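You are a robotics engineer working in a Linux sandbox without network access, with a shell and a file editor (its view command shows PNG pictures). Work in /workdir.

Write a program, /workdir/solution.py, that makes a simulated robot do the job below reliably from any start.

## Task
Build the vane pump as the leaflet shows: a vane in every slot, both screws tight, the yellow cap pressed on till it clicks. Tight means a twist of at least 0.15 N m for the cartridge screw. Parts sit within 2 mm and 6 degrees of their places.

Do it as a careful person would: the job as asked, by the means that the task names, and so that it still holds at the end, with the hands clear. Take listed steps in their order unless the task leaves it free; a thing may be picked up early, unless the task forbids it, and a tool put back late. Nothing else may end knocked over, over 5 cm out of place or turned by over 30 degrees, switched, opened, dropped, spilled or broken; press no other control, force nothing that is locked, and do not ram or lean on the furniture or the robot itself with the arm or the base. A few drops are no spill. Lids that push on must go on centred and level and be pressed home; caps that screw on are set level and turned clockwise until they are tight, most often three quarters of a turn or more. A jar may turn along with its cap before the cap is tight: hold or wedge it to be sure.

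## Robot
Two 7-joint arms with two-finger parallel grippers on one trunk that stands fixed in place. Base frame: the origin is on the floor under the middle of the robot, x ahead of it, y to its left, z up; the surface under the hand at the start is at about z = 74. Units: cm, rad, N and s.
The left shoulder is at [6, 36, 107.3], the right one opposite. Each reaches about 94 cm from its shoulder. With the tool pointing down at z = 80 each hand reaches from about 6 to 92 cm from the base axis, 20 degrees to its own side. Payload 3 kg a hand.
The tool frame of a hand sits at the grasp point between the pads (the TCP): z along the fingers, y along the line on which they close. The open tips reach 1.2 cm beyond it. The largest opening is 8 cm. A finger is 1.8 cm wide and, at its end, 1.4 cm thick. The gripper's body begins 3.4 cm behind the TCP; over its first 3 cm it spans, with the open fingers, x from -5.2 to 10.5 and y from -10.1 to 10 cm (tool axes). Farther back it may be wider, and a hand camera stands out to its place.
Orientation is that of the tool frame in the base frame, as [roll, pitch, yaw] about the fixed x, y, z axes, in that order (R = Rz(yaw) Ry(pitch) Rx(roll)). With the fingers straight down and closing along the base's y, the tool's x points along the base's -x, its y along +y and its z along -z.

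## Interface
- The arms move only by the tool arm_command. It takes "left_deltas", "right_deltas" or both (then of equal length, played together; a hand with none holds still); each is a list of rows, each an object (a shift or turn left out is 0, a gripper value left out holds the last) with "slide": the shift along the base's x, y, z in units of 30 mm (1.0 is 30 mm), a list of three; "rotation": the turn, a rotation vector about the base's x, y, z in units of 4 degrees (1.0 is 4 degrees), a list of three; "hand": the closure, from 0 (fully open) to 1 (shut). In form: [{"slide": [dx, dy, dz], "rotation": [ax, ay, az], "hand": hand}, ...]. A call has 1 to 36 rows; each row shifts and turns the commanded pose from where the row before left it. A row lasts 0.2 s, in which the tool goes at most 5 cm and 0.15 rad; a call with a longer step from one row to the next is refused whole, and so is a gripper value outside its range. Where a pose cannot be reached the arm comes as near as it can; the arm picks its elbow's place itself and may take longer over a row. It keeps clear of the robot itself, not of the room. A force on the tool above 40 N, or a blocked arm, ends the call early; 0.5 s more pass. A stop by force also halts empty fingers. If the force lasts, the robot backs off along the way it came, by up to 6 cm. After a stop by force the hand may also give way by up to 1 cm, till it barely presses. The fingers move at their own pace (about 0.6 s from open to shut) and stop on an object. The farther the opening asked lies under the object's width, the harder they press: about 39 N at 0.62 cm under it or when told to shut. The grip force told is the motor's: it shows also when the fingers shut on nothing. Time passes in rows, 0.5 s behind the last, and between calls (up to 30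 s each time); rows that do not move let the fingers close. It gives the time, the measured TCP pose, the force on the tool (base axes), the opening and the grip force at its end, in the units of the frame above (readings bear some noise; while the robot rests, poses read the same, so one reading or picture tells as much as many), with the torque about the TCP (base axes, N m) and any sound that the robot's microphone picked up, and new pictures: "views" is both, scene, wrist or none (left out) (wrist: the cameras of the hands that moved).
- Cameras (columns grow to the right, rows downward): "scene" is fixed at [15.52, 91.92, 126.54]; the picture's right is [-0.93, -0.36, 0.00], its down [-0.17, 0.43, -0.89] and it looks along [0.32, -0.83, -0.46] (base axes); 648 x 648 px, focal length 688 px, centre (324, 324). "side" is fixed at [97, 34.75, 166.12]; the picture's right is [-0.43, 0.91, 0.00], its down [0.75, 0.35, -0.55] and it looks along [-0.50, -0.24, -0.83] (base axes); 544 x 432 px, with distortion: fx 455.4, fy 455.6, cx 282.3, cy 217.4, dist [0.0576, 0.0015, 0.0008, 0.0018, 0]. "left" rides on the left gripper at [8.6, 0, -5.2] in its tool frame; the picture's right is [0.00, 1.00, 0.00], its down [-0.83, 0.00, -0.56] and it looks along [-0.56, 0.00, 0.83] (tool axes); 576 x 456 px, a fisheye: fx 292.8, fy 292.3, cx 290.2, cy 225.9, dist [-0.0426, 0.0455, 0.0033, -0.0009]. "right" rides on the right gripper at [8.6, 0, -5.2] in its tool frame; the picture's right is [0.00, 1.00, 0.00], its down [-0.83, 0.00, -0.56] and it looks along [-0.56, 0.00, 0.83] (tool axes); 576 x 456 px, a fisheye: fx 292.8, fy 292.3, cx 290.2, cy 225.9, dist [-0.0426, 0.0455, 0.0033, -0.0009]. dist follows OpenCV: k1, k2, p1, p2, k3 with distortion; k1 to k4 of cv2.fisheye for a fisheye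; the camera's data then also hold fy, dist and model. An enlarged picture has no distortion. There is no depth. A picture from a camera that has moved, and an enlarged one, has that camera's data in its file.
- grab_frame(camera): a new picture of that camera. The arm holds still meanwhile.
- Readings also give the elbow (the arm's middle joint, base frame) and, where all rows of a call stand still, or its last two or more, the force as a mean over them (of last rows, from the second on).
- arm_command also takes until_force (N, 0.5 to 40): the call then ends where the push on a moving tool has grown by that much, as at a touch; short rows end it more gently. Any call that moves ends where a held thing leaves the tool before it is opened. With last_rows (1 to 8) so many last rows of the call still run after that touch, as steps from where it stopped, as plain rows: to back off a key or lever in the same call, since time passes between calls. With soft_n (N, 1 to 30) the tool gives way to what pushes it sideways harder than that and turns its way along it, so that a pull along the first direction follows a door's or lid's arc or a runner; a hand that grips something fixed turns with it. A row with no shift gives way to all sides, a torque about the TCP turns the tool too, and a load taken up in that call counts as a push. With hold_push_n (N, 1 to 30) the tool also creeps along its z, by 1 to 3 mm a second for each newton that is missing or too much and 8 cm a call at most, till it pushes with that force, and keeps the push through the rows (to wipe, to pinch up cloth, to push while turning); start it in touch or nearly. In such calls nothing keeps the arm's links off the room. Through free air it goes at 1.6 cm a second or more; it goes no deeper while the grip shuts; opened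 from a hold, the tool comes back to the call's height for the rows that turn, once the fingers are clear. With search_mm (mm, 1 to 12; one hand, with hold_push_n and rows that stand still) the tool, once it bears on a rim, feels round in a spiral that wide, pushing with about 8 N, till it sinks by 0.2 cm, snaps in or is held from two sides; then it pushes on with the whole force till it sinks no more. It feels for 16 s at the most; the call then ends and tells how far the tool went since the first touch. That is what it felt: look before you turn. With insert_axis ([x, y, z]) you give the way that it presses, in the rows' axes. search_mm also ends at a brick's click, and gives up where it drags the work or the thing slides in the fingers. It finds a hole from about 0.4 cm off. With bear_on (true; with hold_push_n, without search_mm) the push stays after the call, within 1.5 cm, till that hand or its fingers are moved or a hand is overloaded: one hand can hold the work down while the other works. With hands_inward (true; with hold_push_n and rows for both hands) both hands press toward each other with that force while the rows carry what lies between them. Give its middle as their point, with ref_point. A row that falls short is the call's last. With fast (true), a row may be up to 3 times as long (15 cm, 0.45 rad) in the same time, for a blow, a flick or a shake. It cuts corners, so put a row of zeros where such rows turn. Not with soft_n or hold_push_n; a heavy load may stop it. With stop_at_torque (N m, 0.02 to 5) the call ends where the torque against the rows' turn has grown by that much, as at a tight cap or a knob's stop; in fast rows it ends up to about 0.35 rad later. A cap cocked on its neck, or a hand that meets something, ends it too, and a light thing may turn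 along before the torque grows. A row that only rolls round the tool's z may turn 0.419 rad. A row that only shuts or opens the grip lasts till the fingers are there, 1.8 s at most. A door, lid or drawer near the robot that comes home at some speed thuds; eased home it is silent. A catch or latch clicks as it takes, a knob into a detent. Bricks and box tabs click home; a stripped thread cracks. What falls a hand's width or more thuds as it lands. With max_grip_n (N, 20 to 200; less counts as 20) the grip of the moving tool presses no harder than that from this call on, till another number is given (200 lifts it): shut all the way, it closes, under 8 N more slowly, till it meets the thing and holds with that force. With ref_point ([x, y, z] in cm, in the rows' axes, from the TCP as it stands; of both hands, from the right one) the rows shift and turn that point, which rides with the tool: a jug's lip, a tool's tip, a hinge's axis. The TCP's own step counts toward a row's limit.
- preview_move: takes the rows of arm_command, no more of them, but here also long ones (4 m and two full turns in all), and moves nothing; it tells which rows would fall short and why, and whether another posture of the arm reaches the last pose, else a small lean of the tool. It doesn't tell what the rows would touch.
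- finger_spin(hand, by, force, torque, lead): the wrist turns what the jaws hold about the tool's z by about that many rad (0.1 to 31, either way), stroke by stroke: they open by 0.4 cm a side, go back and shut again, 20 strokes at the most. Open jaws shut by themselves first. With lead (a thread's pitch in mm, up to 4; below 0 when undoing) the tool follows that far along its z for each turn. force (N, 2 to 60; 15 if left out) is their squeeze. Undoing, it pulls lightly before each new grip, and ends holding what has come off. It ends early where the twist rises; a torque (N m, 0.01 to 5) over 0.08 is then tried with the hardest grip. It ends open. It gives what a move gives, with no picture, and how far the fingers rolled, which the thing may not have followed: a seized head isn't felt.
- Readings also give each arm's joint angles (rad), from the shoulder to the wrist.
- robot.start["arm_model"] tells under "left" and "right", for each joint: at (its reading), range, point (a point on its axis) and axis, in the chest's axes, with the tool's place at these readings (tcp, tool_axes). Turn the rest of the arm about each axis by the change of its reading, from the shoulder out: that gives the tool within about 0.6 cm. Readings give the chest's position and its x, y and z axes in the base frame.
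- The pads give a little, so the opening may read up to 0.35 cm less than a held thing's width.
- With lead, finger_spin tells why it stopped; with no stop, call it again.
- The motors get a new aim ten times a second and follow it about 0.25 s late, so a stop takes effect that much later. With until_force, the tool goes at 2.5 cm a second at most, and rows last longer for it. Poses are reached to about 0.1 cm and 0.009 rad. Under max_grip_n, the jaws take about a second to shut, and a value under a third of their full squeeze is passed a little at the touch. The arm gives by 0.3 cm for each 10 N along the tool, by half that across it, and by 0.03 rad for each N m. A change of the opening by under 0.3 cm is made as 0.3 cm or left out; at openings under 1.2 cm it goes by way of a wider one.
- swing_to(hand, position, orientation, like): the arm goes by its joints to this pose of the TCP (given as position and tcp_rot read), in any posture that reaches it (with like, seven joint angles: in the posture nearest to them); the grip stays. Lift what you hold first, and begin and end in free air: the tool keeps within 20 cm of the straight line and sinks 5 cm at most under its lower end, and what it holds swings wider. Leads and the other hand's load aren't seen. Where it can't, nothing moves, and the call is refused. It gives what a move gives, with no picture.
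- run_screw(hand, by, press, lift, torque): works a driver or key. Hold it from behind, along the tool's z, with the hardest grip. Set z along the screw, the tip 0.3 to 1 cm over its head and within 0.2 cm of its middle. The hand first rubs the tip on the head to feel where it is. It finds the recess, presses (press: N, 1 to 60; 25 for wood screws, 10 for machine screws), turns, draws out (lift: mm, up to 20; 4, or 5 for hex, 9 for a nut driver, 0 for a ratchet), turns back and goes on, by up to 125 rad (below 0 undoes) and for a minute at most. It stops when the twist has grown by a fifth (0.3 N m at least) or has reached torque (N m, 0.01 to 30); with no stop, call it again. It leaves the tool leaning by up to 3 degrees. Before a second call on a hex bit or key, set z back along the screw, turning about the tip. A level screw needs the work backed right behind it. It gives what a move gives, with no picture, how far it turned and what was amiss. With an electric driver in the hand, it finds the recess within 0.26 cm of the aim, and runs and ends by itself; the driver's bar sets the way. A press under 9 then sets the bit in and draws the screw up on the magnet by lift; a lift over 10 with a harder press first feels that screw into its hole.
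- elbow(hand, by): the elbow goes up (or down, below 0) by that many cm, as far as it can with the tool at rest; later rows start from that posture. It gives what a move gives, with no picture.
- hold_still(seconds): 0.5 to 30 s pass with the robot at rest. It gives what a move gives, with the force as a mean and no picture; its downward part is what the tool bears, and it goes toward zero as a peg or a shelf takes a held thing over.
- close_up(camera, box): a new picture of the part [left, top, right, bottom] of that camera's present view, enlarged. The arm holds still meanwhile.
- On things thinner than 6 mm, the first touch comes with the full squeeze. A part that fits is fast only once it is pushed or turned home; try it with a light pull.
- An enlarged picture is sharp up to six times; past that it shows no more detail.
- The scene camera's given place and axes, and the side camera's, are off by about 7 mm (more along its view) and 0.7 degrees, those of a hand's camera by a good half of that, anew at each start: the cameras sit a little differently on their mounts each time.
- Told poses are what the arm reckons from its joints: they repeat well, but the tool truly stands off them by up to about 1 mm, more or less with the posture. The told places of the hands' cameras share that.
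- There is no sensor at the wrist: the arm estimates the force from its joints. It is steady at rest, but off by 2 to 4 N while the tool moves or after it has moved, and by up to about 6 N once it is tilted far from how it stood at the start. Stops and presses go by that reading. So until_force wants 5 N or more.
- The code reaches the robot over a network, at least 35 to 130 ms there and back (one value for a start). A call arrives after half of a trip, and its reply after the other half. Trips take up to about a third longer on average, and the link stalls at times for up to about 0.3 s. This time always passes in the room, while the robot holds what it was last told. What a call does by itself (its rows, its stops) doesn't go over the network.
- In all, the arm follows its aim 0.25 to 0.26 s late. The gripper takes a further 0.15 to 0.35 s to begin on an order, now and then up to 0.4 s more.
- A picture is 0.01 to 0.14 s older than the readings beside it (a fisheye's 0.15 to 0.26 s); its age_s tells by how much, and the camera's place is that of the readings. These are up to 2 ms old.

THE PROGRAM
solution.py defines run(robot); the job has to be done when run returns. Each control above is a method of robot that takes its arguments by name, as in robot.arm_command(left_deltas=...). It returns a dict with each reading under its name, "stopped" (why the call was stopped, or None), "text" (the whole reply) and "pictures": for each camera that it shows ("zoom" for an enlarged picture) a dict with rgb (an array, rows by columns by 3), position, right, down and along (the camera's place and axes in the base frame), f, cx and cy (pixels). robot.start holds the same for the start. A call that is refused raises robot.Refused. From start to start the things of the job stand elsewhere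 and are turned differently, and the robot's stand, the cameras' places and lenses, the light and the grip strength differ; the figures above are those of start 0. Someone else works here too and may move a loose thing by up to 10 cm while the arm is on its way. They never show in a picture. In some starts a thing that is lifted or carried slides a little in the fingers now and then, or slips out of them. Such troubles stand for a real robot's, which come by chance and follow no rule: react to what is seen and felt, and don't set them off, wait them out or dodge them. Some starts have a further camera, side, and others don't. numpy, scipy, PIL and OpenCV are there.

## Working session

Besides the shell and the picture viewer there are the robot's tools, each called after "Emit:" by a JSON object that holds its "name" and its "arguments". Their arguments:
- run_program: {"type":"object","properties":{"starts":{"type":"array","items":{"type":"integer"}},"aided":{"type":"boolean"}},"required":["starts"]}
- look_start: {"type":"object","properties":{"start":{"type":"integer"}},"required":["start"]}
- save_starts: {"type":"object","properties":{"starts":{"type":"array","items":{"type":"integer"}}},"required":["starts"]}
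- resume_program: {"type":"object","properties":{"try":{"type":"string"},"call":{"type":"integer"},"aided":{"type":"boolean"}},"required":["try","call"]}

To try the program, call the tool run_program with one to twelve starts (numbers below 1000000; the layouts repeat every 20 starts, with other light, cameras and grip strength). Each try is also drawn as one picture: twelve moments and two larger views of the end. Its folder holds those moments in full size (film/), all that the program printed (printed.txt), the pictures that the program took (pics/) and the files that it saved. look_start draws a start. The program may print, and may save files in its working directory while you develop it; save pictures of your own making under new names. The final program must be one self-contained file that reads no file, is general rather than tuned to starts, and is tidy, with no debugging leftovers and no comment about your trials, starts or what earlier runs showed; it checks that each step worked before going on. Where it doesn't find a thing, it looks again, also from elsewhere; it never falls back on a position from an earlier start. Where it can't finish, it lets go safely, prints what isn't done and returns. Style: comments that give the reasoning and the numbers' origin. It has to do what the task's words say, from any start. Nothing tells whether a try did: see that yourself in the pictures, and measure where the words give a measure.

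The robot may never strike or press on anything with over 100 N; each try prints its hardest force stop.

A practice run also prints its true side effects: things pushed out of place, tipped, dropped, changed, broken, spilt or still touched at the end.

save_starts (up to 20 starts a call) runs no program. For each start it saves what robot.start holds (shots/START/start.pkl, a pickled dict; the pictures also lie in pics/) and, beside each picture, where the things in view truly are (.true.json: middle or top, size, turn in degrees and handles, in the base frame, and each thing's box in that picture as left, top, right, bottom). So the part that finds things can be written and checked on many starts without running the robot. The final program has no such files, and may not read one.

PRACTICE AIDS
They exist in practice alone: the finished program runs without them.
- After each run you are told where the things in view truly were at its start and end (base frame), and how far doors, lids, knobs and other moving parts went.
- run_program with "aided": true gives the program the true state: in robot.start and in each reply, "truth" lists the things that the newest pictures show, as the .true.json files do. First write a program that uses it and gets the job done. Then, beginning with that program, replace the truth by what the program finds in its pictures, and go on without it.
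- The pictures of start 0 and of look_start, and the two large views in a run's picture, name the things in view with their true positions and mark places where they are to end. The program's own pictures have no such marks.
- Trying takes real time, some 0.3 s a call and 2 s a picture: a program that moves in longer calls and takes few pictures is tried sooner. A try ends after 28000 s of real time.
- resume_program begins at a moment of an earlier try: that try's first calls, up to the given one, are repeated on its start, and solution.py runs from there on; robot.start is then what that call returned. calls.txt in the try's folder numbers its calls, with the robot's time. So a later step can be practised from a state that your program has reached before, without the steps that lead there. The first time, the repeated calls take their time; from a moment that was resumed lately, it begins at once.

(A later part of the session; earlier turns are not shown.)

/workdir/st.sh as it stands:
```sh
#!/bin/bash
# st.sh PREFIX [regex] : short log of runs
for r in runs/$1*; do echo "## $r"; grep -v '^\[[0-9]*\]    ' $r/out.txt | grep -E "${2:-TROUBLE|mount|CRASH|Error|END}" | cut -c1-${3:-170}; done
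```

Emit:
{"name": "run_program", "arguments": {"starts": [46,47,48,49,50,51,52,53,54,61,68,72]}}

```text
start 46: the program ran to its end; ended at 1622 s after 786 calls; force stops 1, the hardest at 40 N; side effects: none; picture: runs/036_start46/film.png
truly, at the start (base frame, cm): vane pump body middle [41.4, 9.1, 77.9], turned 140.0 degrees; locating pin middle [32.0, -13.4, 76.5], turned -90.0 degrees; locating pin middle [32.0, -17.8, 76.5], turned -90.0 degrees; cam ring middle [65.2, -33.0, 75.1], turned 110.0 degrees; slotted rotor middle [39.7, 46.3, 75.1], turned -122.0 degrees; vane middle [33.0, 22.6, 75.6], turned -90.0 degrees; vane middle [33.0, 26.8, 75.6], turned -90.0 degrees; vane middle [33.0, 31.0, 75.6], turned -90.0 degrees; vane middle [33.0, 35.2, 75.6], turned -90.0 degrees; vane middle [33.0, 39.4, 75.6], turned -90.0 degrees; vane middle [42.0, 22.6, 75.6], turned -90.0 degrees; vane middle [42.0, 26.8, 75.6], turned -90.0 degrees; vane middle [42.0, 31.0, 75.6], turned -90.0 degrees; vane middle [42.0, 35.2, 75.6], turned -90.0 degrees; vane middle [42.0, 39.4, 75.6], turned -90.0 degrees; pressure plate middle [45.5, -10.9, 75.1], turned -38.0 degrees
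truly, at the end (base frame, cm): vane pump body middle [41.5, 9.1, 77.9], turned 141.0 degrees; locating pin middle [38.3, 7.5, 78.4], turned -72.0 degrees; locating pin middle [44.7, 10.8, 78.4], turned -72.0 degrees; cam ring middle [41.5, 9.2, 78.7], turned 141.0 degrees; slotted rotor middle [41.5, 9.1, 78.7], turned 142.0 degrees; vane middle [39.4, 9.2, 78.7], turned -1.0 degrees; vane middle [40.8, 7.2, 78.7], turned -109.0 degrees; vane middle [43.1, 7.9, 78.7], turned -38.0 degrees; vane middle [43.3, 10.4, 78.7], turned 35.0 degrees; vane middle [40.9, 11.2, 78.7], turned 104.0 degrees; vane middle [39.9, 10.4, 78.7], turned -38.0 degrees; vane middle [39.8, 8.0, 78.7], turned 35.0 degrees; vane middle [42.1, 7.2, 78.7], turned -74.0 degrees; vane middle [43.5, 9.1, 78.7], turned -2.0 degrees; vane middle [42.2, 11.1, 78.7], turned 71.0 degrees; pressure plate middle [41.4, 9.2, 80.9], turned -39.0 degrees

start 47: the program ran to its end; ended at 2771 s after 1704 calls; force stops 6, the hardest at 45 N; side effects: vp key on the floor; picture: runs/036_start47/film.png
truly, at the start (base frame, cm): vane pump body middle [45.0, 10.0, 77.9], turned -90.0 degrees; locating pin middle [32.0, -8.4, 76.5], turned -90.0 degrees; locating pin middle [32.0, -12.8, 76.5], turned -90.0 degrees; cam ring middle [44.5, -6.1, 75.1], turned -39.0 degrees; slotted rotor middle [55.7, 29.9, 75.1], turned 112.0 degrees; vane middle [33.0, 27.6, 75.6], turned -90.0 degrees; vane middle [33.0, 31.8, 75.6], turned -90.0 degrees; vane middle [33.0, 36.0, 75.6], turned -90.0 degrees; vane middle [33.0, 40.2, 75.6], turned -90.0 degrees; vane middle [33.0, 44.4, 75.6], turned -90.0 degrees; vane middle [42.0, 27.6, 75.6], turned -90.0 degrees; vane middle [42.0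, 31.8, 75.6], turned -90.0 degrees; vane middle [42.0, 36.0, 75.6], turned -90.0 degrees; vane middle [42.0, 40.2, 75.6], turned -90.0 degrees; vane middle [42.0, 44.4, 75.6], turned -90.0 degrees; pressure plate middle [57.8, 11.6, 75.1], turned 42.0 degrees
truly, at the end (base frame, cm): vane pump body middle [39.0, 11.9, 77.9], turned -138.0 degrees; locating pin middle [37.9, 15.4, 78.4], turned -172.0 degrees; locating pin middle [40.1, 8.5, 78.4], turned -148.0 degrees; cam ring middle [39.0, 11.9, 78.7], turned -138.0 degrees; slotted rotor middle [39.0, 12.0, 78.7], turned 42.0 degrees; vane middle [39.4, 14.0, 78.7], turned -102.0 degrees; vane middle [37.2, 13.0, 78.7], turned -30.0 degrees; vane middle [37.3, 10.5, 78.7], turned -138.0 degrees; vane middle [39.8, 10.1, 78.7], turned 114.0 degrees; vane middle [41.0, 12.2, 78.7], turned -174.0 degrees; vane middle [40.7, 13.5, 78.7], turned -138.0 degrees; vane middle [38.1, 13.9, 78.7], turned -66.0 degrees; vane middle [36.9, 11.8, 78.7], turned 6.0 degrees; vane middle [38.5, 10.0, 78.7], turned 78.0 degrees; vane middle [40.7, 10.9, 78.7], turned 150.0 degrees; pressure plate middle [39.0, 11.9, 80.9], turned 42.0 degrees
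GAVE UP 19 tightening

start 48: the program ran to its end; ended at 2031 s after 1066 calls; force stops 0; side effects: none; picture: runs/036_start48/film.png
truly, at the start (base frame, cm): vane pump body middle [62.7, 24.9, 77.9], turned 151.0 degrees; locating pin middle [42.0, -23.4, 76.5], turned -90.0 degrees; locating pin middle [42.0, -27.8, 76.5], turned -90.0 degrees; cam ring middle [63.2, 6.4, 75.1], turned -116.0 degrees; slotted rotor middle [43.2, -5.3, 75.1], turned 112.0 degrees; vane middle [43.0, 12.6, 75.6], turned -90.0 degrees; vane middle [43.0, 16.8, 75.6], turned -90.0 degrees; vane middle [43.0, 21.0, 75.6], turned -90.0 degrees; vane middle [43.0, 25.2, 75.6], turned -90.0 degrees; vane middle [43.0, 29.4, 75.6], turned -90.0 degrees; vane middle [52.0, 12.6, 75.6], turned -90.0 degrees; vane middle [52.0, 16.8, 75.6], turned -90.0 degrees; vane middle [52.0, 21.0, 75.6], turned -90.0 degrees; vane middle [52.0, 25.2, 75.6], turned -90.0 degrees; vane middle [52.0, 29.4, 75.6], turned -90.0 degrees; pressure plate middle [58.0, -17.9, 75.1], turned -9.0 degrees
truly, at the end (base frame, cm): vane pump body middle [62.8, 24.8, 77.9], turned 151.0 degrees; locating pin middle [59.9, 22.7, 78.4], turned 139.0 degrees; locating pin middle [65.7, 27.0, 78.4], turned -43.0 degrees; cam ring middle [62.8, 24.8, 78.7], turned -30.0 degrees; slotted rotor middle [62.8, 24.8, 78.7], turned 152.0 degrees; vane middle [61.9, 26.7, 78.7], turned -64.0 degrees; vane middle [63.1, 26.9, 78.7], turned 80.0 degrees; vane middle [64.8, 25.1, 78.7], turned 7.0 degrees; vane middle [64.6, 23.9, 78.7], turned -29.0 degrees; vane middle [63.7, 23.0, 78.7], turned -64.0 degrees; vane middle [62.4, 22.8, 78.7], turned -100.0 degrees; vane middle [60.7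, 24.6, 78.7], turned 8.0 degrees; vane middle [60.9, 25.8, 78.7], turned 152.0 degrees; pressure plate middle [62.8, 24.8, 80.9], turned -30.0 degrees; flanged bush middle [62.8, 24.8, 81.3], turned -6.0 degrees; cartridge screw middle [62.4, 21.3, 79.0], turned -9.0 degrees

start 49: the program ran to its end; ended at 1620 s after 824 calls; force stops 0; side effects: none; picture: runs/036_start49/film.png
truly, at the start (base frame, cm): vane pump body middle [64.6, -7.7, 77.9], turned 151.0 degrees; locating pin middle [47.0, -28.4, 76.5], turned -90.0 degrees; locating pin middle [47.0, -32.8, 76.5], turned -90.0 degrees; cam ring middle [55.8, -28.5, 75.1], turned -78.0 degrees; slotted rotor middle [57.5, 30.6, 75.1], turned 47.0 degrees; vane middle [48.0, 7.6, 75.6], turned -90.0 degrees; vane middle [48.0, 11.8, 75.6], turned -90.0 degrees; vane middle [48.0, 16.0, 75.6], turned -90.0 degrees; vane middle [48.0, 20.2, 75.6], turned -90.0 degrees; vane middle [48.0, 24.4, 75.6], turned -90.0 degrees; vane middle [57.0, 7.6, 75.6], turned -90.0 degrees; vane middle [57.0, 11.8, 75.6], turned -90.0 degrees; vane middle [57.0, 16.0, 75.6], turned -90.0 degrees; vane middle [57.0, 20.2, 75.6], turned -90.0 degrees; vane middle [57.0, 24.4, 75.6], turned -90.0 degrees; pressure plate middle [70.8, -25.0, 75.1], turned 73.0 degrees
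truly, at the end (base frame, cm): vane pump body middle [64.5, -7.7, 77.9], turned 151.0 degrees; locating pin middle [61.7, -9.9, 78.4], turned -87.0 degrees; locating pin middle [67.4, -5.5, 78.4], turned -62.0 degrees; cam ring middle [64.5, -7.7, 78.7], turned -29.0 degrees; slotted rotor middle [64.5, -7.7, 78.7], turned -29.0 degrees; vane middle [63.0, -9.1, 78.7], turned -137.0 degrees; vane middle [65.4, -9.6, 78.7], turned 117.0 degrees; vane middle [66.6, -7.5, 78.7], turned -173.0 degrees; vane middle [66.0, -6.3, 78.7], turned -136.0 degrees; vane middle [63.7, -5.9, 78.7], turned -65.0 degrees; vane middle [62.7, -6.7, 78.7], turned 151.0 degrees; vane middle [62.5, -8.0, 78.7], turned -173.0 degrees; vane middle [64.1, -9.7, 78.7], turned -102.0 degrees; vane middle [66.3, -8.7, 78.7], turned -29.0 degrees; vane middle [64.9, -5.7, 78.7], turned -101.0 degrees; pressure plate middle [64.6, -7.7, 80.9], turned 151.0 degrees

start 50: the program ran to its end; ended at 1583 s after 783 calls; force stops 0; side effects: none; picture: runs/036_start50/film.png
truly, at the start (base frame, cm): vane pump body middle [49.5, -2.5, 77.9], turned -3.0 degrees; locating pin middle [32.0, -13.4, 76.5], turned -90.0 degrees; locating pin middle [32.0, -17.8, 76.5], turned -90.0 degrees; cam ring middle [33.4, 6.8, 75.1], turned 21.0 degrees; slotted rotor middle [63.3, 46.6, 75.1], turned 50.0 degrees; vane middle [33.0, 22.6, 75.6], turned -90.0 degrees; vane middle [33.0, 26.8, 75.6], turned -90.0 degrees; vane middle [33.0, 31.0, 75.6], turned -90.0 degrees; vane middle [33.0, 35.2, 75.6], turned -90.0 degrees; vane middle [33.0, 39.4, 75.6], turned -90.0 degrees; vane middle [42.0, 22.6, 75.6], turned -90.0 degrees; vane middle [42.0, 26.8, 75.6], turned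 -90.0 degrees; vane middle [42.0, 31.0, 75.6], turned -90.0 degrees; vane middle [42.0, 35.2, 75.6], turned -90.0 degrees; vane middle [42.0, 39.4, 75.6], turned -90.0 degrees; pressure plate middle [54.3, -21.5, 75.1], turned -53.0 degrees
truly, at the end (base frame, cm): vane pump body middle [49.3, -2.5, 77.9], turned -4.0 degrees; locating pin middle [47.6, -5.7, 78.4], turned -105.0 degrees; locating pin middle [51.0, 0.6, 78.4], turned -89.0 degrees; cam ring middle [49.3, -2.5, 78.7], turned -5.0 degrees; slotted rotor middle [49.3, -2.5, 78.7], turned -6.0 degrees; vane middle [47.5, -3.6, 78.7], turned -150.0 degrees; vane middle [49.8, -4.5, 78.7], turned -77.0 degrees; vane middle [51.4, -2.7, 78.7], turned -6.0 degrees; vane middle [50.2, -0.6, 78.7], turned -113.0 degrees; vane middle [47.7, -1.0, 78.7], turned 137.0 degrees; vane middle [47.3, -2.3, 78.7], turned -5.0 degrees; vane middle [48.5, -4.4, 78.7], turned -114.0 degrees; vane middle [50.9, -3.9, 78.7], turned -41.0 degrees; vane middle [51.1, -1.5, 78.7], turned 30.0 degrees; vane middle [48.9, -0.5, 78.7], turned 103.0 degrees; pressure plate middle [49.4, -2.5, 80.9], turned -5.0 degrees

start 51: the program ran to its end; ended at 1848 s after 938 calls; force stops 0; side effects: none; picture: runs/036_start51/film.png
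truly, at the start (base frame, cm): vane pump body middle [58.8, -2.6, 77.9], turned -3.0 degrees; locating pin middle [42.0, -23.4, 76.5], turned -90.0 degrees; locating pin middle [42.0, -27.8, 76.5], turned -90.0 degrees; cam ring middle [42.9, -11.8, 75.1], turned -52.0 degrees; slotted rotor middle [60.5, 10.9, 75.1], turned -172.0 degrees; vane middle [43.0, 12.6, 75.6], turned -90.0 degrees; vane middle [43.0, 16.8, 75.6], turned -90.0 degrees; vane middle [43.0, 21.0, 75.6], turned -90.0 degrees; vane middle [43.0, 25.2, 75.6], turned -90.0 degrees; vane middle [43.0, 29.4, 75.6], turned -90.0 degrees; vane middle [52.0, 12.6, 75.6], turned -90.0 degrees; vane middle [52.0, 16.8, 75.6], turned -90.0 degrees; vane middle [52.0, 21.0, 75.6], turned -90.0 degrees; vane middle [52.0, 25.2, 75.6], turned -90.0 degrees; vane middle [52.0, 29.4, 75.6], turned -90.0 degrees; pressure plate middle [57.7, -19.9, 75.1], turned 17.0 degrees
truly, at the end (base frame, cm): vane pump body middle [58.8, -2.6, 77.9], turned -3.0 degrees; locating pin middle [57.2, -5.8, 78.4], turned -70.0 degrees; locating pin middle [60.4, 0.6, 78.4], turned -71.0 degrees; cam ring middle [58.8, -2.6, 78.7], turned -3.0 degrees; slotted rotor middle [58.8, -2.6, 78.7], turned 177.0 degrees; vane middle [58.1, -4.5, 78.7], turned -111.0 degrees; vane middle [60.4, -3.9, 78.7], turned -39.0 degrees; vane middle [60.9, -2.7, 78.7], turned -3.0 degrees; vane middle [59.5, -0.7, 78.7], turned -110.0 degrees; vane middle [57.2, -1.3, 78.7], turned -40.0 degrees; vane middle [56.7, -2.5, 78.7], turned -4.0 degrees; vane middle [57.0, -3.7, 78.7], turned 33.0 degrees; vane middle [59.3, -4.6, 78.7], turned -75.0 degrees; vane middle [60.5, -1.5, 78.7], turned 33.0 degrees; vane middle [58.2, -0.6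, 78.7], turned -75.0 degrees; pressure plate middle [58.8, -2.6, 80.9], turned -3.0 degrees

start 52: the program ran to its end; ended at 1596 s after 800 calls; force stops 0; side effects: none; picture: runs/036_start52/film.png
truly, at the start (base frame, cm): vane pump body middle [59.6, 4.5, 77.9], turned -151.0 degrees; locating pin middle [57.0, -18.4, 76.5], turned -90.0 degrees; locating pin middle [57.0, -22.8, 76.5], turned -90.0 degrees; cam ring middle [67.0, -12.9, 75.1], turned -6.0 degrees; slotted rotor middle [78.1, 1.5, 75.1], turned 73.0 degrees; vane middle [58.0, 17.6, 75.6], turned -90.0 degrees; vane middle [58.0, 21.8, 75.6], turned -90.0 degrees; vane middle [58.0, 26.0, 75.6], turned -90.0 degrees; vane middle [58.0, 30.2, 75.6], turned -90.0 degrees; vane middle [58.0, 34.4, 75.6], turned -90.0 degrees; vane middle [67.0, 17.6, 75.6], turned -90.0 degrees; vane middle [67.0, 21.8, 75.6], turned -90.0 degrees; vane middle [67.0, 26.0, 75.6], turned -90.0 degrees; vane middle [67.0, 30.2, 75.6], turned -90.0 degrees; vane middle [67.0, 34.4, 75.6], turned -90.0 degrees; pressure plate middle [80.5, -18.5, 75.1], turned -44.0 degrees
truly, at the end (base frame, cm): vane pump body middle [59.6, 4.5, 77.9], turned -151.0 degrees; locating pin middle [59.9, 0.9, 78.4], turned -55.0 degrees; locating pin middle [59.2, 8.1, 78.4], turned -52.0 degrees; cam ring middle [59.6, 4.5, 78.7], turned 29.0 degrees; slotted rotor middle [59.6, 4.5, 78.7], turned 30.0 degrees; vane middle [57.8, 3.5, 78.7], turned 30.0 degrees; vane middle [60.0, 2.5, 78.7], turned -78.0 degrees; vane middle [61.7, 4.3, 78.7], turned -5.0 degrees; vane middle [60.4, 6.4, 78.7], turned -115.0 degrees; vane middle [58.0, 5.9, 78.7], turned -42.0 degrees; vane middle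 [58.7, 2.6, 78.7], turned -115.0 degrees; vane middle [61.1, 3.1, 78.7], turned -43.0 degrees; vane middle [61.4, 5.5, 78.7], turned 30.0 degrees; vane middle [59.2, 6.5, 78.7], turned -78.0 degrees; vane middle [57.6, 4.7, 78.7], turned -6.0 degrees; pressure plate middle [59.6, 4.5, 80.9], turned 29.0 degrees

start 53: the program ran to its end; ended at 1846 s after 813 calls; force stops 0; side effects: none; picture: runs/036_start53/film.png
truly, at the start (base frame, cm): vane pump body middle [49.8, 5.1, 77.9], turned 81.0 degrees; locating pin middle [32.0, -13.4, 76.5], turned -90.0 degrees; locating pin middle [32.0, -17.8, 76.5], turned -90.0 degrees; cam ring middle [40.6, -15.0, 75.1], turned -87.0 degrees; slotted rotor middle [54.6, 48.8, 75.1], turned 40.0 degrees; vane middle [33.0, 22.6, 75.6], turned -90.0 degrees; vane middle [33.0, 26.8, 75.6], turned -90.0 degrees; vane middle [33.0, 31.0, 75.6], turned -90.0 degrees; vane middle [33.0, 35.2, 75.6], turned -90.0 degrees; vane middle [33.0, 39.4, 75.6], turned -90.0 degrees; vane middle [42.0, 22.6, 75.6], turned -90.0 degrees; vane middle [42.0, 26.8, 75.6], turned -90.0 degrees; vane middle [42.0, 31.0, 75.6], turned -90.0 degrees; vane middle [42.0, 35.2, 75.6], turned -90.0 degrees; vane middle [42.0, 39.4, 75.6], turned -90.0 degrees; pressure plate middle [53.4, -11.1, 75.1], turned 67.0 degrees
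truly, at the end (base frame, cm): vane pump body middle [49.8, 5.1, 77.9], turned 81.0 degrees; locating pin middle [46.7, 7.0, 78.4], turned -110.0 degrees; locating pin middle [52.8, 3.2, 78.4], turned -110.0 degrees; cam ring middle [49.8, 5.1, 78.7], turned -99.0 degrees; slotted rotor middle [49.7, 5.1, 78.7], turned -99.0 degrees; vane middle [47.9, 6.0, 78.7], turned -27.0 degrees; vane middle [48.3, 3.6, 78.7], turned -135.0 degrees; vane middle [49.4, 3.1, 78.7], turned -99.0 degrees; vane middle [51.6, 4.2, 78.7], turned -26.0 degrees; vane middle [51.2, 6.6, 78.7], turned -135.0 degrees; vane middle [50.1, 7.2, 78.7], turned -99.0 degrees; pressure plate middle [49.7, 5.1, 80.9], turned 81.0 degrees; flanged bush middle [49.7, 5.1, 81.3], turned 110.0 degrees; cartridge screw middle [46.3, 4.2, 79.0], turned 141.0 degrees; cartridge screw middle [53.2, 6.1, 79.0], turned 138.0 degrees; yellow dust cap middle [49.7, 5.1, 82.1], turned -114.0 degrees

start 54: the program ran to its end; ended at 1554 s after 777 calls; force stops 0; side effects: none; picture: runs/036_start54/film.png
truly, at the start (base frame, cm): vane pump body middle [64.1, 20.2, 77.9], turned 10.0 degrees; locating pin middle [42.0, -8.4, 76.5], turned -90.0 degrees; locating pin middle [42.0, -12.8, 76.5], turned -90.0 degrees; cam ring middle [52.2, -2.1, 75.1], turned -88.0 degrees; slotted rotor middle [41.4, 13.9, 75.1], turned 36.0 degrees; vane middle [43.0, 27.6, 75.6], turned -90.0 degrees; vane middle [43.0, 31.8, 75.6], turned -90.0 degrees; vane middle [43.0, 36.0, 75.6], turned -90.0 degrees; vane middle [43.0, 40.2, 75.6], turned -90.0 degrees; vane middle [43.0, 44.4, 75.6], turned -90.0 degrees; vane middle [52.0, 27.6, 75.6], turned -90.0 degrees; vane middle [52.0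, 31.8, 75.6], turned -90.0 degrees; vane middle [52.0, 36.0, 75.6], turned -90.0 degrees; vane middle [52.0, 40.2, 75.6], turned -90.0 degrees; vane middle [52.0, 44.4, 75.6], turned -90.0 degrees; pressure plate middle [67.8, -7.2, 75.1], turned -172.0 degrees
truly, at the end (base frame, cm): vane pump body middle [64.0, 20.2, 77.9], turned 10.0 degrees; locating pin middle [63.2, 16.7, 78.4], turned -91.0 degrees; locating pin middle [64.9, 23.7, 78.4], turned -1.0 degrees; cam ring middle [64.0, 20.2, 78.7], turned -169.0 degrees; slotted rotor middle [64.1, 20.2, 78.7], turned 11.0 degrees; vane middle [65.1, 18.3, 78.7], turned -60.0 degrees; vane middle [66.1, 20.6, 78.7], turned 11.0 degrees; vane middle [65.5, 21.7, 78.7], turned -132.0 degrees; vane middle [62.0, 19.8, 78.7], turned 11.0 degrees; vane middle [62.6, 18.7, 78.7], turned 47.0 degrees; vane middle [63.8, 18.1, 78.7], turned 83.0 degrees; vane middle [66.0, 19.3, 78.7], turned 155.0 degrees; vane middle [64.3, 22.2, 78.7], turned 83.0 degrees; pressure plate middle [64.0, 20.2, 80.9], turned -170.0 degrees; flanged bush middle [64.0, 20.2, 81.3], turned -59.0 degrees; cartridge screw middle [66.0, 17.2, 79.0], turned 90.0 degrees

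start 61: the program ran to its end; ended at 1834 s after 908 calls; force stops 0; side effects: none; picture: runs/036_start61/film.png
truly, at the start (base frame, cm): vane pump body middle [60.5, 20.1, 77.9], turned -178.0 degrees; locating pin middle [42.0, -3.4, 76.5], turned -90.0 degrees; locating pin middle [42.0, -7.8, 76.5], turned -90.0 degrees; cam ring middle [59.8, -4.4, 75.1], turned -120.0 degrees; slotted rotor middle [44.1, 13.7, 75.1], turned 96.0 degrees; vane middle [43.0, 32.6, 75.6], turned -90.0 degrees; vane middle [43.0, 36.8, 75.6], turned -90.0 degrees; vane middle [43.0, 41.0, 75.6], turned -90.0 degrees; vane middle [43.0, 45.2, 75.6], turned -90.0 degrees; vane middle [43.0, 49.4, 75.6], turned -90.0 degrees; vane middle [52.0, 32.6, 75.6], turned -90.0 degrees; vane middle [52.0, 36.8, 75.6], turned -90.0 degrees; vane middle [52.0, 41.0, 75.6], turned -90.0 degrees; vane middle [52.0, 45.2, 75.6], turned -90.0 degrees; vane middle [52.0, 49.4, 75.6], turned -90.0 degrees; pressure plate middle [75.9, -14.2, 75.1], turned 36.0 degrees
truly, at the end (base frame, cm): vane pump body middle [60.4, 20.1, 77.9], turned -178.0 degrees; locating pin middle [59.1, 16.8, 78.4], turned -10.0 degrees; locating pin middle [61.8, 23.4, 78.4], turned -10.0 degrees; cam ring middle [60.4, 20.1, 78.7], turned -178.0 degrees; slotted rotor middle [60.4, 20.1, 78.7], turned -177.0 degrees; vane middle [59.9, 18.1, 78.7], turned -105.0 degrees; vane middle [62.2, 19.0, 78.7], turned 146.0 degrees; vane middle [62.1, 21.4, 78.7], turned -142.0 degrees; vane middle [59.7, 22.0, 78.7], turned 110.0 degrees; vane middle [58.7, 21.2, 78.7], turned 147.0 degrees; vane middle [58.4, 20.0, 78.7], turned 2.0 degrees; vane middle [58.8, 18.8, 78.7], turned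 -141.0 degrees; vane middle [61.2, 18.2, 78.7], turned 111.0 degrees; vane middle [62.5, 20.2, 78.7], turned -177.0 degrees; vane middle [61.0, 22.1, 78.7], turned -105.0 degrees; pressure plate middle [60.4, 20.1, 80.9], turned 2.0 degrees

start 68: the program ran to its end; ended at 1724 s after 892 calls; force stops 0; side effects: none; picture: runs/036_start68/film.png
truly, at the start (base frame, cm): vane pump body middle [62.7, 24.9, 77.9], turned 151.0 degrees; locating pin middle [42.0, -23.4, 76.5], turned -90.0 degrees; locating pin middle [42.0, -27.8, 76.5], turned -90.0 degrees; cam ring middle [63.2, 6.4, 75.1], turned -116.0 degrees; slotted rotor middle [43.2, -5.3, 75.1], turned 112.0 degrees; vane middle [43.0, 12.6, 75.6], turned -90.0 degrees; vane middle [43.0, 16.8, 75.6], turned -90.0 degrees; vane middle [43.0, 21.0, 75.6], turned -90.0 degrees; vane middle [43.0, 25.2, 75.6], turned -90.0 degrees; vane middle [43.0, 29.4, 75.6], turned -90.0 degrees; vane middle [52.0, 12.6, 75.6], turned -90.0 degrees; vane middle [52.0, 16.8, 75.6], turned -90.0 degrees; vane middle [52.0, 21.0, 75.6], turned -90.0 degrees; vane middle [52.0, 25.2, 75.6], turned -90.0 degrees; vane middle [52.0, 29.4, 75.6], turned -90.0 degrees; pressure plate middle [58.0, -17.9, 75.1], turned -9.0 degrees
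truly, at the end (base frame, cm): vane pump body middle [62.7, 24.9, 77.9], turned 151.0 degrees; locating pin middle [59.8, 22.7, 78.4], turned -42.0 degrees; locating pin middle [65.6, 27.1, 78.4], turned -40.0 degrees; cam ring middle [62.7, 24.9, 78.7], turned -29.0 degrees; slotted rotor middle [62.7, 24.9, 78.7], turned 151.0 degrees; vane middle [61.9, 26.7, 78.7], turned -65.0 degrees; vane middle [63.1, 26.9, 78.7], turned 79.0 degrees; vane middle [64.7, 25.2, 78.7], turned 7.0 degrees; vane middle [64.5, 23.9, 78.7], turned -29.0 degrees; vane middle [64.2, 26.3, 78.7], turned 43.0 degrees; vane middle [63.6, 23.0, 78.7], turned -65.0 degrees; vane middle [62.3, 22.9, 78.7], turned -101.0 degrees; vane middle [60.7, 24.6, 78.7], turned 7.0 degrees; vane middle [60.9, 25.9, 78.7], turned 151.0 degrees; vane middle [61.2, 23.5, 78.7], turned 43.0 degrees; pressure plate middle [62.7, 24.9, 80.9], turned -29.0 degrees

start 72: the program ran to its end; ended at 1609 s after 832 calls; force stops 0; side effects: none; picture: runs/036_start72/film.png
truly, at the start (base frame, cm): vane pump body middle [59.6, 4.5, 77.9], turned -151.0 degrees; locating pin middle [57.0, -18.4, 76.5], turned -90.0 degrees; locating pin middle [57.0, -22.8, 76.5], turned -90.0 degrees; cam ring middle [67.0, -12.9, 75.1], turned -6.0 degrees; slotted rotor middle [78.1, 1.5, 75.1], turned 73.0 degrees; vane middle [58.0, 17.6, 75.6], turned -90.0 degrees; vane middle [58.0, 21.8, 75.6], turned -90.0 degrees; vane middle [58.0, 26.0, 75.6], turned -90.0 degrees; vane middle [58.0, 30.2, 75.6], turned -90.0 degrees; vane middle [58.0, 34.4, 75.6], turned -90.0 degrees; vane middle [67.0, 17.6, 75.6], turned -90.0 degrees; vane middle [67.0, 21.8, 75.6], turned -90.0 degrees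; vane middle [67.0, 26.0, 75.6], turned -90.0 degrees; vane middle [67.0, 30.2, 75.6], turned -90.0 degrees; vane middle [67.0, 34.4, 75.6], turned -90.0 degrees; pressure plate middle [80.5, -18.5, 75.1], turned -44.0 degrees
truly, at the end (base frame, cm): vane pump body middle [59.6, 4.5, 77.9], turned -151.0 degrees; locating pin middle [59.9, 0.9, 78.4], turned -69.0 degrees; locating pin middle [59.2, 8.0, 78.4], turned -49.0 degrees; cam ring middle [59.6, 4.4, 78.7], turned 30.0 degrees; slotted rotor middle [59.6, 4.5, 78.7], turned 30.0 degrees; vane middle [57.8, 3.4, 78.7], turned 30.0 degrees; vane middle [60.0, 2.4, 78.7], turned -78.0 degrees; vane middle [61.7, 4.2, 78.7], turned -6.0 degrees; vane middle [60.4, 6.4, 78.7], turned -113.0 degrees; vane middle [58.1, 5.8, 78.7], turned -41.0 degrees; vane middle [58.7, 2.6, 78.7], turned -114.0 degrees; vane middle [61.1, 3.1, 78.7], turned -42.0 degrees; vane middle [61.4, 5.5, 78.7], turned 30.0 degrees; vane middle [59.1, 6.4, 78.7], turned -78.0 degrees; vane middle [57.5, 4.7, 78.7], turned -6.0 degrees; pressure plate middle [59.5, 4.5, 80.9], turned 30.0 degrees
```

```bash
cd /workdir; ./st.sh 036 "TROUBLE|END|GAVE|CRASH" 130 | head -110
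```

```text
## runs/036_start46
[784] === END sim 1616.9 real 4027
## runs/036_start47
[471] TROUBLE the jaws didn't close on the plate as they should
[637] TROUBLE the screw didn't come up
[828] TROUBLE the key didn't come out of the screw
[866] TROUBLE the key didn't come out of the screw
[868] TROUBLE stopped in row 2 (right hand): the force on the tool passed its limit at 40 N (the readings are from after the stop)
[873] TROUBLE the key doesn't go into the hole
[878] TROUBLE the key doesn't go into the hole
[915] TROUBLE the key didn't come out of the screw
[917] TROUBLE stopped in row 3 (right hand): the held thing left the tool; the commanded pose is now the measured one
[1023] TROUBLE stopped in row 22 (left hand): the force on the tool passed its limit at 45 N (the readings are from after the stop
[1126] TROUBLE the key is nowhere to be seen
[1222] TROUBLE the key is nowhere to be seen
[1318] TROUBLE the key is nowhere to be seen
[1414] TROUBLE the key is nowhere to be seen
[1510] TROUBLE the key is nowhere to be seen
[1606] TROUBLE the key is nowhere to be seen
[1702] TROUBLE the key is nowhere to be seen
[1702] GAVE UP
[1702] === END sim 2765.7 real 5601
## runs/036_start48
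[102] TROUBLE stopped in row 9 (left hand): the held thing left the tool; the commanded pose is now the measured one
[635] TROUBLE stopped in row 7 (left hand): the held thing left the tool; the commanded pose is now the measured one
[899] TROUBLE stopped in row 15 (left hand): the held thing left the tool; the commanded pose is now the measured one
[950] TROUBLE stopped in row 19 (right hand): the held thing left the tool; the commanded pose is now the measured one
[1064] === END sim 2025.8 real 4199
## runs/036_start49
[155] TROUBLE stopped in row 3 (right hand): the held thing left the tool; the commanded pose is now the measured one
[822] === END sim 1612.7 real 3940
## runs/036_start50
[781] === END sim 1576.1 real 4108
## runs/036_start51
[657] TROUBLE stopped in row 4 (right hand): the held thing left the tool; the commanded pose is now the measured one
[730] TROUBLE the key isn't where it was seen
[936] === END sim 1841.0 real 4418
## runs/036_start52
[681] TROUBLE the key has swung in the fingers
[798] === END sim 1589.4 real 3935
## runs/036_start53
[811] === END sim 1839.7 real 4582
## runs/036_start54
[775] === END sim 1548.5 real 3913
## runs/036_start61
[155] TROUBLE the ring didn't come up
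[609] TROUBLE stopped in row 10 (left hand): the held thing left the tool; the commanded pose is now the measured one
[806] TROUBLE stopped in row 12 (left hand): the held thing left the tool; the commanded pose is now the measured one
[906] === END sim 1828.7 real 4320
## runs/036_start68
[890] === END sim 1718.1 real 3996
## runs/036_start72
[475] TROUBLE stopped in row 9 (right hand): the held thing left the tool; the commanded pose is now the measured one
[529] TROUBLE the screw didn't come up
[743] TROUBLE the key has swung in the fingers
[830] === END sim 1602.2 real 3930
```

```bash
cd /workdir; awk -F'[][]' '$2>=770 && $2<=832' runs/036_start47/out.txt | sed -e 's/ e=\[[^]]*\]//' -e 's/stopped in row/row/' | cut -c1-260 | head -70
```

```text
[770]    r arm_ n2  t=1261.8 p=[41.68  8.57 92.19] r=[ 1  2 -2] F=[-0.8, 0.8, -0.2] Tz=-0.1 o=1.56 g=22.4
[771]    r arm_ n4  t=1263.1 p=[48.46 11.43 93.71] r=[-3  1 -1] F=[-0.3, -0.3, 0.8] Tz=0.08 o=1.56 g=22.1
[773]  locate#773 PUMP_CLOSED [45.03 10.02 73.91] y89.7 l0.5 d=[-0.03 -0.13 -0.09] q=0.95
[774]  key hold True [-0.2   0.01  9.29] 0.017
[775]    r arm_ n2  t=1265.5 p=[48.29 11.35 92.17] r=[-2  1 -1] F=[-0.2, -0.3, 0.5] Tz=0.03 o=1.56 g=21.7
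[776]    r arm_ n11 {'until_force': 6} t=1267.3 p=[48.31 11.36 91.31] r=[-2  3 -1] F=[0.0, -0.2, 2.3] Tz=-0.01 o=1.56 g=22.2 STOP row 6 (right hand): the force on the tool changed by as much as was asked; the commanded pose now lies on the row's line, as far a
[777]    r arm_ n1  t=1268.0 p=[48.34 11.35 92.21] r=[-3  1 -1] F=[-0.8, 0.6, -0.2] Tz=-0.01 o=1.56 g=22.3
[778]    r run_ n0 {'hand': 'right', 'by': 60, 'press': 10, 'lift': 5, 'torque': 0.4} t=1322.5 p=[48.17 11.47 91.74] r=[    1    19 -2604] F=[-0.6, 0.1, -0.6] Tz=-0.01 o=1.56 g=22.0 >>['turned: 8.796']
[779]    r arm_ n2  t=1323.5 p=[48.19 11.48 93.77] r=[0 0 0] F=[0.6, 0.6, 0.2] Tz=-0.06 o=1.56 g=21.8
[780]    r arm_ n21  t=1328.2 p=[48.38 11.31 93.78] r=[-1 -6  0] F=[0.7, 0.4, 0.1] Tz=0.09 o=1.56 g=22.6
[782]  locate#782 PUMP_CLOSED [45.02 10.09 73.88] y89.8 l0.2 d=[-0.02  0.01 -0.12] q=0.90
[783]  key hold True [-0.2   0.02  9.28] 0.016
[784]    r arm_ n2  t=1330.6 p=[48.39 11.23 92.29] r=[-3 -5  9] F=[0.0, 0.6, -0.1] Tz=0.1 o=1.56 g=22.2
[785]    r arm_ n11 {'until_force': 6} t=1332.4 p=[48.35 11.28 91.18] r=[-3 -3  9] F=[-0.1, 0.5, 0.5] Tz=0.02 o=1.56 g=21.9 STOP row 6 (right hand): the force on the tool changed by as much as was asked; the commanded pose now lies on the row's line, as far al
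[786]    r arm_ n1  t=1333.2 p=[48.3  11.37 92.01] r=[-3 -3  0] F=[0.2, 0.4, -0.9] Tz=-0.03 o=1.56 g=22.6
[787]    r run_ n0 {'hand': 'right', 'by': 60, 'press': 10, 'lift': 5, 'torque': 0.4} t=1386.7 p=[48.3  11.43 91.19] r=[  -10    35 -2618] F=[-0.2, 0.4, -0.2] Tz=-0.1 o=1.56 g=22.0 >>['turned: 4.73']
[788]    r arm_ n2  t=1387.7 p=[48.3  11.43 93.14] r=[0 0 9] F=[-0.7, 0.0, -1.1] Tz=-0.09 o=1.56 g=21.8
[789]    r arm_ n21  t=1392.4 p=[48.23 11.45 93.61] r=[ 3  0 -1] F=[-0.2, 0.7, -0.5] Tz=0.03 o=1.56 g=22.4
[791]  locate#791 PUMP_CLOSED [45.   10.09 73.86] y89.8 l0.3 d=[-0.04 -0.   -0.14] q=0.95
[792]  key hold True [-0.21  0.03  9.28] 0.017
[793]    r arm_ n2  t=1394.8 p=[48.32 11.44 92.07] r=[ 2 -1  7] F=[-0.5, -0.1, -0.1] Tz=0.11 o=1.56 g=21.8
[794]    r arm_ n11 {'until_force': 6} t=1396.7 p=[48.26 11.42 90.99] r=[ 2 -1  7] F=[-0.5, -0.1, 0.6] Tz=-0.07 o=1.56 g=22.0 STOP row 6 (right hand): the force on the tool changed by as much as was asked; the commanded pose now lies on the row's line, as far 
[795]    r arm_ n1  t=1397.4 p=[48.33 11.35 91.86] r=[ 2  0 -1] F=[-1.5, 0.1, -1.4] Tz=0.03 o=1.56 g=21.8
[796]    r run_ n0 {'hand': 'right', 'by': 60, 'press': 10, 'lift': 5, 'torque': 0.4} t=1467.9 p=[48.25 11.48 91.15] r=[   -2    29 -2694] F=[-0.5, 0.7, -1.0] Tz=-0.05 o=1.56 g=22.0 >>['turned: 1.414']
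[797]    r arm_ n2  t=1468.9 p=[48.27 11.48 93.13] r=[0 0 0] F=[-0.4, 0.1, -1.2] Tz=-0.27 o=1.56 g=21.9
[798]    r arm_ n22  t=1473.9 p=[48.28 11.27 93.61] r=[ 4  1 -8] F=[-1.0, -0.2, 0.1] Tz=0.05 o=1.56 g=21.7
[800]  locate#800 PUMP_CLOSED [44.99 10.06 73.82] y89.8 l0.2 d=[-0.04 -0.04 -0.18] q=0.94
[801]  key hold True [-0.21  0.03  9.27] 0.018
[802]    r arm_ n2  t=1476.2 p=[48.25 11.18 92.12] r=[5 0 0] F=[0.0, -0.3, 0.2] Tz=0.0 o=1.56 g=22.1
[803]    r arm_ n11 {'until_force': 6} t=1478.4 p=[48.25 11.26 90.81] r=[ 9 -2  0] F=[-0.8, 1.2, 1.6] Tz=0.06 o=1.56 g=22.4 STOP row 8 (right hand): the force on the tool changed by as much as was asked; the commanded pose now lies on the row's line, as far al
[804]    r arm_ n1  t=1479.1 p=[48.33 11.3  91.61] r=[-6  5  1] F=[-1.1, 0.6, -0.2] Tz=0.07 o=1.56 g=21.9
[805]    r arm_ n1  t=1479.9 p=[48.24 11.25 91.69] r=[ 2 -2  0] F=[0.0, 0.4, -0.7] Tz=0.0 o=1.56 g=22.5
[806]    r arm_ n1  t=1480.7 p=[48.24 11.3  91.67] r=[ 0 -2  0] F=[-0.4, -0.1, -0.8] Tz=-0.01 o=1.56 g=21.9
[807]    r run_ n0 {'hand': 'right', 'by': 60, 'press': 10, 'lift': 5, 'torque': 0.4} t=1530.2 p=[48.15 11.54 91.3 ] r=[    2    29 -2644] F=[-1.7, -0.3, -1.6] Tz=-0.16 o=1.56 g=21.9 >>['turned: 8.098']
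[808]    r arm_ n2  t=1531.2 p=[48.14 11.53 93.23] r=[0 0 0] F=[0.6, -0.5, -0.6] Tz=-0.11 o=1.56 g=22.0
[809]    r arm_ n21  t=1536.0 p=[48.41 11.37 93.57] r=[ 0 -9  0] F=[0.4, 0.5, -0.8] Tz=-0.03 o=1.56 g=22.1
[811]  locate#811 PUMP_CLOSED [45.   10.08 73.88] y89.8 l0.2 d=[-0.01  0.02 -0.12] q=0.91
[812]  key hold True [-0.25  0.03  9.26] 0.021
[813]    r arm_ n2  t=1538.3 p=[48.35 11.27 92.12] r=[ 0 -7 -3] F=[0.3, 1.1, 0.3] Tz=0.0 o=1.56 g=21.9
[814]    r arm_ n11 {'until_force': 6} t=1540.5 p=[48.32 11.35 90.66] r=[ 0 -7 -1] F=[-0.8, -1.0, 0.8] Tz=0.06 o=1.56 g=22.0 STOP row 8 (right hand): the force on the tool changed by as much as was asked; the commanded pose now lies on the row's line, as far a
[815]    r arm_ n1  t=1541.3 p=[48.4  11.29 91.46] r=[-1  5  7] F=[0.4, 0.6, -0.6] Tz=-0.2 o=1.56 g=21.9
[816]    r arm_ n1  t=1542.1 p=[48.39 11.29 91.54] r=[-1  5 -1] F=[0.7, 0.9, 0.0] Tz=-0.09 o=1.56 g=22.0
[817]    r arm_ n1  t=1542.8 p=[48.19 11.31 91.52] r=[ 0 -7 -1] F=[-0.5, 0.8, 1.1] Tz=-0.1 o=1.56 g=22.0
[818]    r run_ n0 {'hand': 'right', 'by': 60, 'press': 10, 'lift': 5, 'torque': 0.4} t=1584.3 p=[48.24 11.48 90.17] r=[  -9    7 -901] F=[0.3, 1.0, -0.4] Tz=0.04 o=1.56 g=21.7 STOP the grip bears no more twist >>['turned: 0.349']
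[819]    r arm_ n2  t=1585.3 p=[48.22 11.49 92.16] r=[0 0 0] F=[0.1, 0.3, -0.5] Tz=-0.11 o=1.56 g=21.8
[820]    r arm_ n9  t=1587.7 p=[41.8   8.42 93.63] r=[-3  2 -3] F=[-0.3, 0.2, -0.2] Tz=0.01 o=1.56 g=22.0
[822]  locate#822 PUMP_CLOSED [45.05 10.16 73.85] y89.6 l0.1 d=[ 0.03  0.07 -0.15] q=0.86
[823]  key hold True [-0.24  0.01  9.25] 0.02
[824]    r arm_ n2  t=1590.0 p=[41.7   8.48 92.16] r=[ 2 -2  6] F=[0.2, 0.9, -0.6] Tz=-0.07 o=1.56 g=21.8
[825]    r arm_ n11 {'until_force': 6} t=1592.3 p=[41.71  8.47 90.54] r=[2 0 6] F=[0.1, 0.1, 0.5] Tz=0.14 o=1.56 g=22.3 STOP row 9 (right hand): the force on the tool changed by as much as was asked; the commanded pose now lies on the row's line, as far along 
[826]    r arm_ n1  t=1593.1 p=[41.69  8.46 91.4 ] r=[ 2  0 -3] F=[1.1, 0.3, -1.1] Tz=-0.18 o=1.56 g=22.4
[827]    r run_ n0 {'hand': 'right', 'by': 60, 'press': 10, 'lift': 5, 'torque': 0.4} t=1612.7 p=[41.77  8.62 90.13] r=[ -22   13 -441] F=[-1.9, 0.3, 1.0] Tz=0.35 o=1.56 g=22.1 STOP the grip bears no more twist >>['turned: 0.087']
[828]    r arm_ n2  t=1613.9 p=[41.7   8.63 90.94] r=[-1  3 -8] F=[0.2, 0.5, 0.2] Tz=-0.15 o=1.56 g=22.3 STOP row 2 (right hand): the force on the tool passed its limit at 40 N (the readings are from after the stop); the commanded pose is now the me
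[828] TROUBLE the key didn't come out of the screw
[829]    r arm_ n1  t=1614.7 p=[41.68  8.62 90.93] r=[ 0 -3 -1] F=[0.8, 0.9, 0.7] Tz=-0.15 o=1.56 g=22.0
[829]  set_down [ 43.01 -23.99  74.6 ] y0.0 l0.0 tilt 0.02
[830]    r arm_ n12  t=1617.9 p=[ 42.89 -24.04  88.7 ] r=[-3 -3  5] F=[-0.3, 1.2, 0.9] Tz=-0.02 o=1.56 g=22.3
[832]  key hold True [-0.52  0.02  9.74] 0.046
```

```bash
cd /workdir; grep -n "limit at" runs/036_start46/out.txt runs/036_start47/out.txt | cut -c1-330; grep -E "=== step 19|run_" runs/036_start47/out.txt | sed -e "s/{'hand.*0.4}//" | cut -c1-330
```

```text
runs/036_start46/out.txt:809:[780]    l arm_ n22 {'until_force': 30} t=1613.4 p=[41.45  9.28 84.  ] e=[0.   0.06 1.6 ] r=[-1  1  0] F=[2.0, 0.4, 1.0] Tz=-0.06 o=0.88 g=0.0 STOP stopped in row 19 (left hand): the force on the tool passed its limit at 40 N (the readings are from after the stop); the commanded pose is now the me >>
runs/036_start47/out.txt:243:[223]    l arm_ n3 {'hold_push_n': 10, 'search_mm': 4, 'insert_axis': [0, 0, -1]} t=320.1 p=[45.13 12.12 81.02] e=[ 0.06 -0.04 -1.46] r=[4 2 4] F=[-1.4, -0.5, 1.7] Tz=0.03 o=0.34 g=22.2 STOP stopped in row 3 (left hand): the force on the tool passed its limit at 40 N (the readings are from after the 
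runs/036_start47/out.txt:574:[550]    l arm_ n9 {'until_force': 6} t=752.7 p=[34.35 18.79 75.25] e=[ 0.01 -0.08  0.67] r=[-3 -4  4] F=[-1.7, 0.3, 2.0] Tz=0.05 o=5.88 g=0.1 STOP stopped in row 6 (left hand): the force on the tool passed its limit at 40 N (the readings are from after the stop); the commanded pose is now the mea
runs/036_start47/out.txt:856:[828]    r arm_ n2  t=1613.9 p=[41.7   8.63 90.94] e=[-0.07  0.01 -1.19] r=[-1  3 -8] F=[0.2, 0.5, 0.2] Tz=-0.15 o=1.56 g=22.3 STOP stopped in row 2 (right hand): the force on the tool passed its limit at 40 N (the readings are from after the stop); the commanded pose is now the me
runs/036_start47/out.txt:899:[866]    r arm_ n2  t=1680.4 p=[41.48  8.67 90.88] e=[-0.15 -0.05 -1.3 ] r=[-3  6  0] F=[-2.4, 0.1, -4.7] Tz=0.09 o=1.56 g=21.8 STOP stopped in row 2 (right hand): the force on the tool passed its limit at 40 N (the readings are from after the stop); the commanded pose is now the me
runs/036_start47/out.txt:903:[868]    r arm_ n12  t=1682.4 p=[41.4   8.61 91.89] e=[-1.61 32.58  3.  ] r=[ 15  -7 901] F=[0.7, 0.3, -1.4] Tz=0.02 o=1.56 g=22.4 STOP stopped in row 2 (right hand): the force on the tool passed its limit at 40 N (the readings are from after the stop); the commanded pose is now the me
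runs/036_start47/out.txt:904:[868] TROUBLE stopped in row 2 (right hand): the force on the tool passed its limit at 40 N (the readings are from after the stop); the commanded pose is now the measured one
runs/036_start47/out.txt:1078:[1023]    l arm_ n22  t=1915.9 p=[35.8   6.56 86.86] e=[ 0.06 -0.17  2.87] r=[-33 -19  11] F=[-1.1, 1.4, 6.4] Tz=-0.08 o=1.8 g=0.1 STOP stopped in row 22 (left hand): the force on the tool passed its limit at 45 N (the readings are from after the stop); the commanded pose is now the me
runs/036_start47/out.txt:1079:[1023] TROUBLE stopped in row 22 (left hand): the force on the tool passed its limit at 45 N (the readings are from after the stop); the commanded pose is now the measured one
[710] === step 19 tightening sim 979.7 real 2098
[737]    r run_ n0  t=1079.2 p=[41.63  8.56 91.46] e=[-0.17 -0.05 -0.72] r=[    5    25 -2759] F=[-1.3, 0.4, -0.2] Tz=-0.21 o=1.56 g=21.5 >>['turned: 4.922']
[747]    r run_ n0  t=1140.6 p=[41.64  8.6  91.57] e=[-0.1   0.03 -0.45] r=[   -4    16 -2574] F=[-0.1, -0.2, -1.1] Tz=-0.15 o=1.56 g=22.5 >>['turned: 7.924']
[759]    r run_ n0  t=1202.4 p=[41.75  8.73 90.97] e=[-0.04  0.2  -0.88] r=[  -10    11 -2693] F=[-0.9, 0.1, -1.9] Tz=-0.15 o=1.56 g=22.2 >>['turned: 7.924']
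[769]    r run_ n0  t=1260.8 p=[41.69  8.59 90.19] e=[-0.08  0.06 -1.4 ] r=[ -10   -1 -288] F=[0.7, 0.1, 1.7] Tz=-0.05 o=1.56 g=22.2 STOP the grip bears no more twist >>['turned: 6.039']
[778]    r run_ n0  t=1322.5 p=[48.17 11.47 91.74] e=[-0.13  0.15 -0.42] r=[    1    19 -2604] F=[-0.6, 0.1, -0.6] Tz=-0.01 o=1.56 g=22.0 >>['turned: 8.796']
[787]    r run_ n0  t=1386.7 p=[48.3  11.43 91.19] e=[-0.    0.08 -0.84] r=[  -10    35 -2618] F=[-0.2, 0.4, -0.2] Tz=-0.1 o=1.56 g=22.0 >>['turned: 4.73']
[796]    r run_ n0  t=1467.9 p=[48.25 11.48 91.15] e=[-0.05  0.14 -0.69] r=[   -2    29 -2694] F=[-0.5, 0.7, -1.0] Tz=-0.05 o=1.56 g=22.0 >>['turned: 1.414']
[807]    r run_ n0  t=1530.2 p=[48.15 11.54 91.3 ] e=[-0.13  0.24 -0.36] r=[    2    29 -2644] F=[-1.7, -0.3, -1.6] Tz=-0.16 o=1.56 g=21.9 >>['turned: 8.098']
[818]    r run_ n0  t=1584.3 p=[48.24 11.48 90.17] e=[-0.05  0.18 -1.34] r=[  -9    7 -901] F=[0.3, 1.0, -0.4] Tz=0.04 o=1.56 g=21.7 STOP the grip bears no more twist >>['turned: 0.349']
[827]    r run_ n0  t=1612.7 p=[41.77  8.62 90.13] e=[ 0.05  0.15 -1.26] r=[ -22   13 -441] F=[-1.9, 0.3, 1.0] Tz=0.35 o=1.56 g=22.1 STOP the grip bears no more twist >>['turned: 0.087']
[865]    r run_ n0  t=1679.2 p=[41.63  8.72 90.18] e=[-0.09  0.25 -1.22] r=[ -22    6 -501] F=[-1.0, 0.6, 1.3] Tz=0.2 o=1.6 g=22.0 STOP the grip bears no more twist >>['turned: 0.087']
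[914]    r run_ n0  t=1755.2 p=[41.35  8.88 90.18] e=[-0.04 -0.07 -1.25] r=[   3   -1 -571] F=[1.0, -0.2, 0.5] Tz=0.3 o=1.6 g=21.8 STOP the grip bears no more twist >>['turned: 0.367']
```

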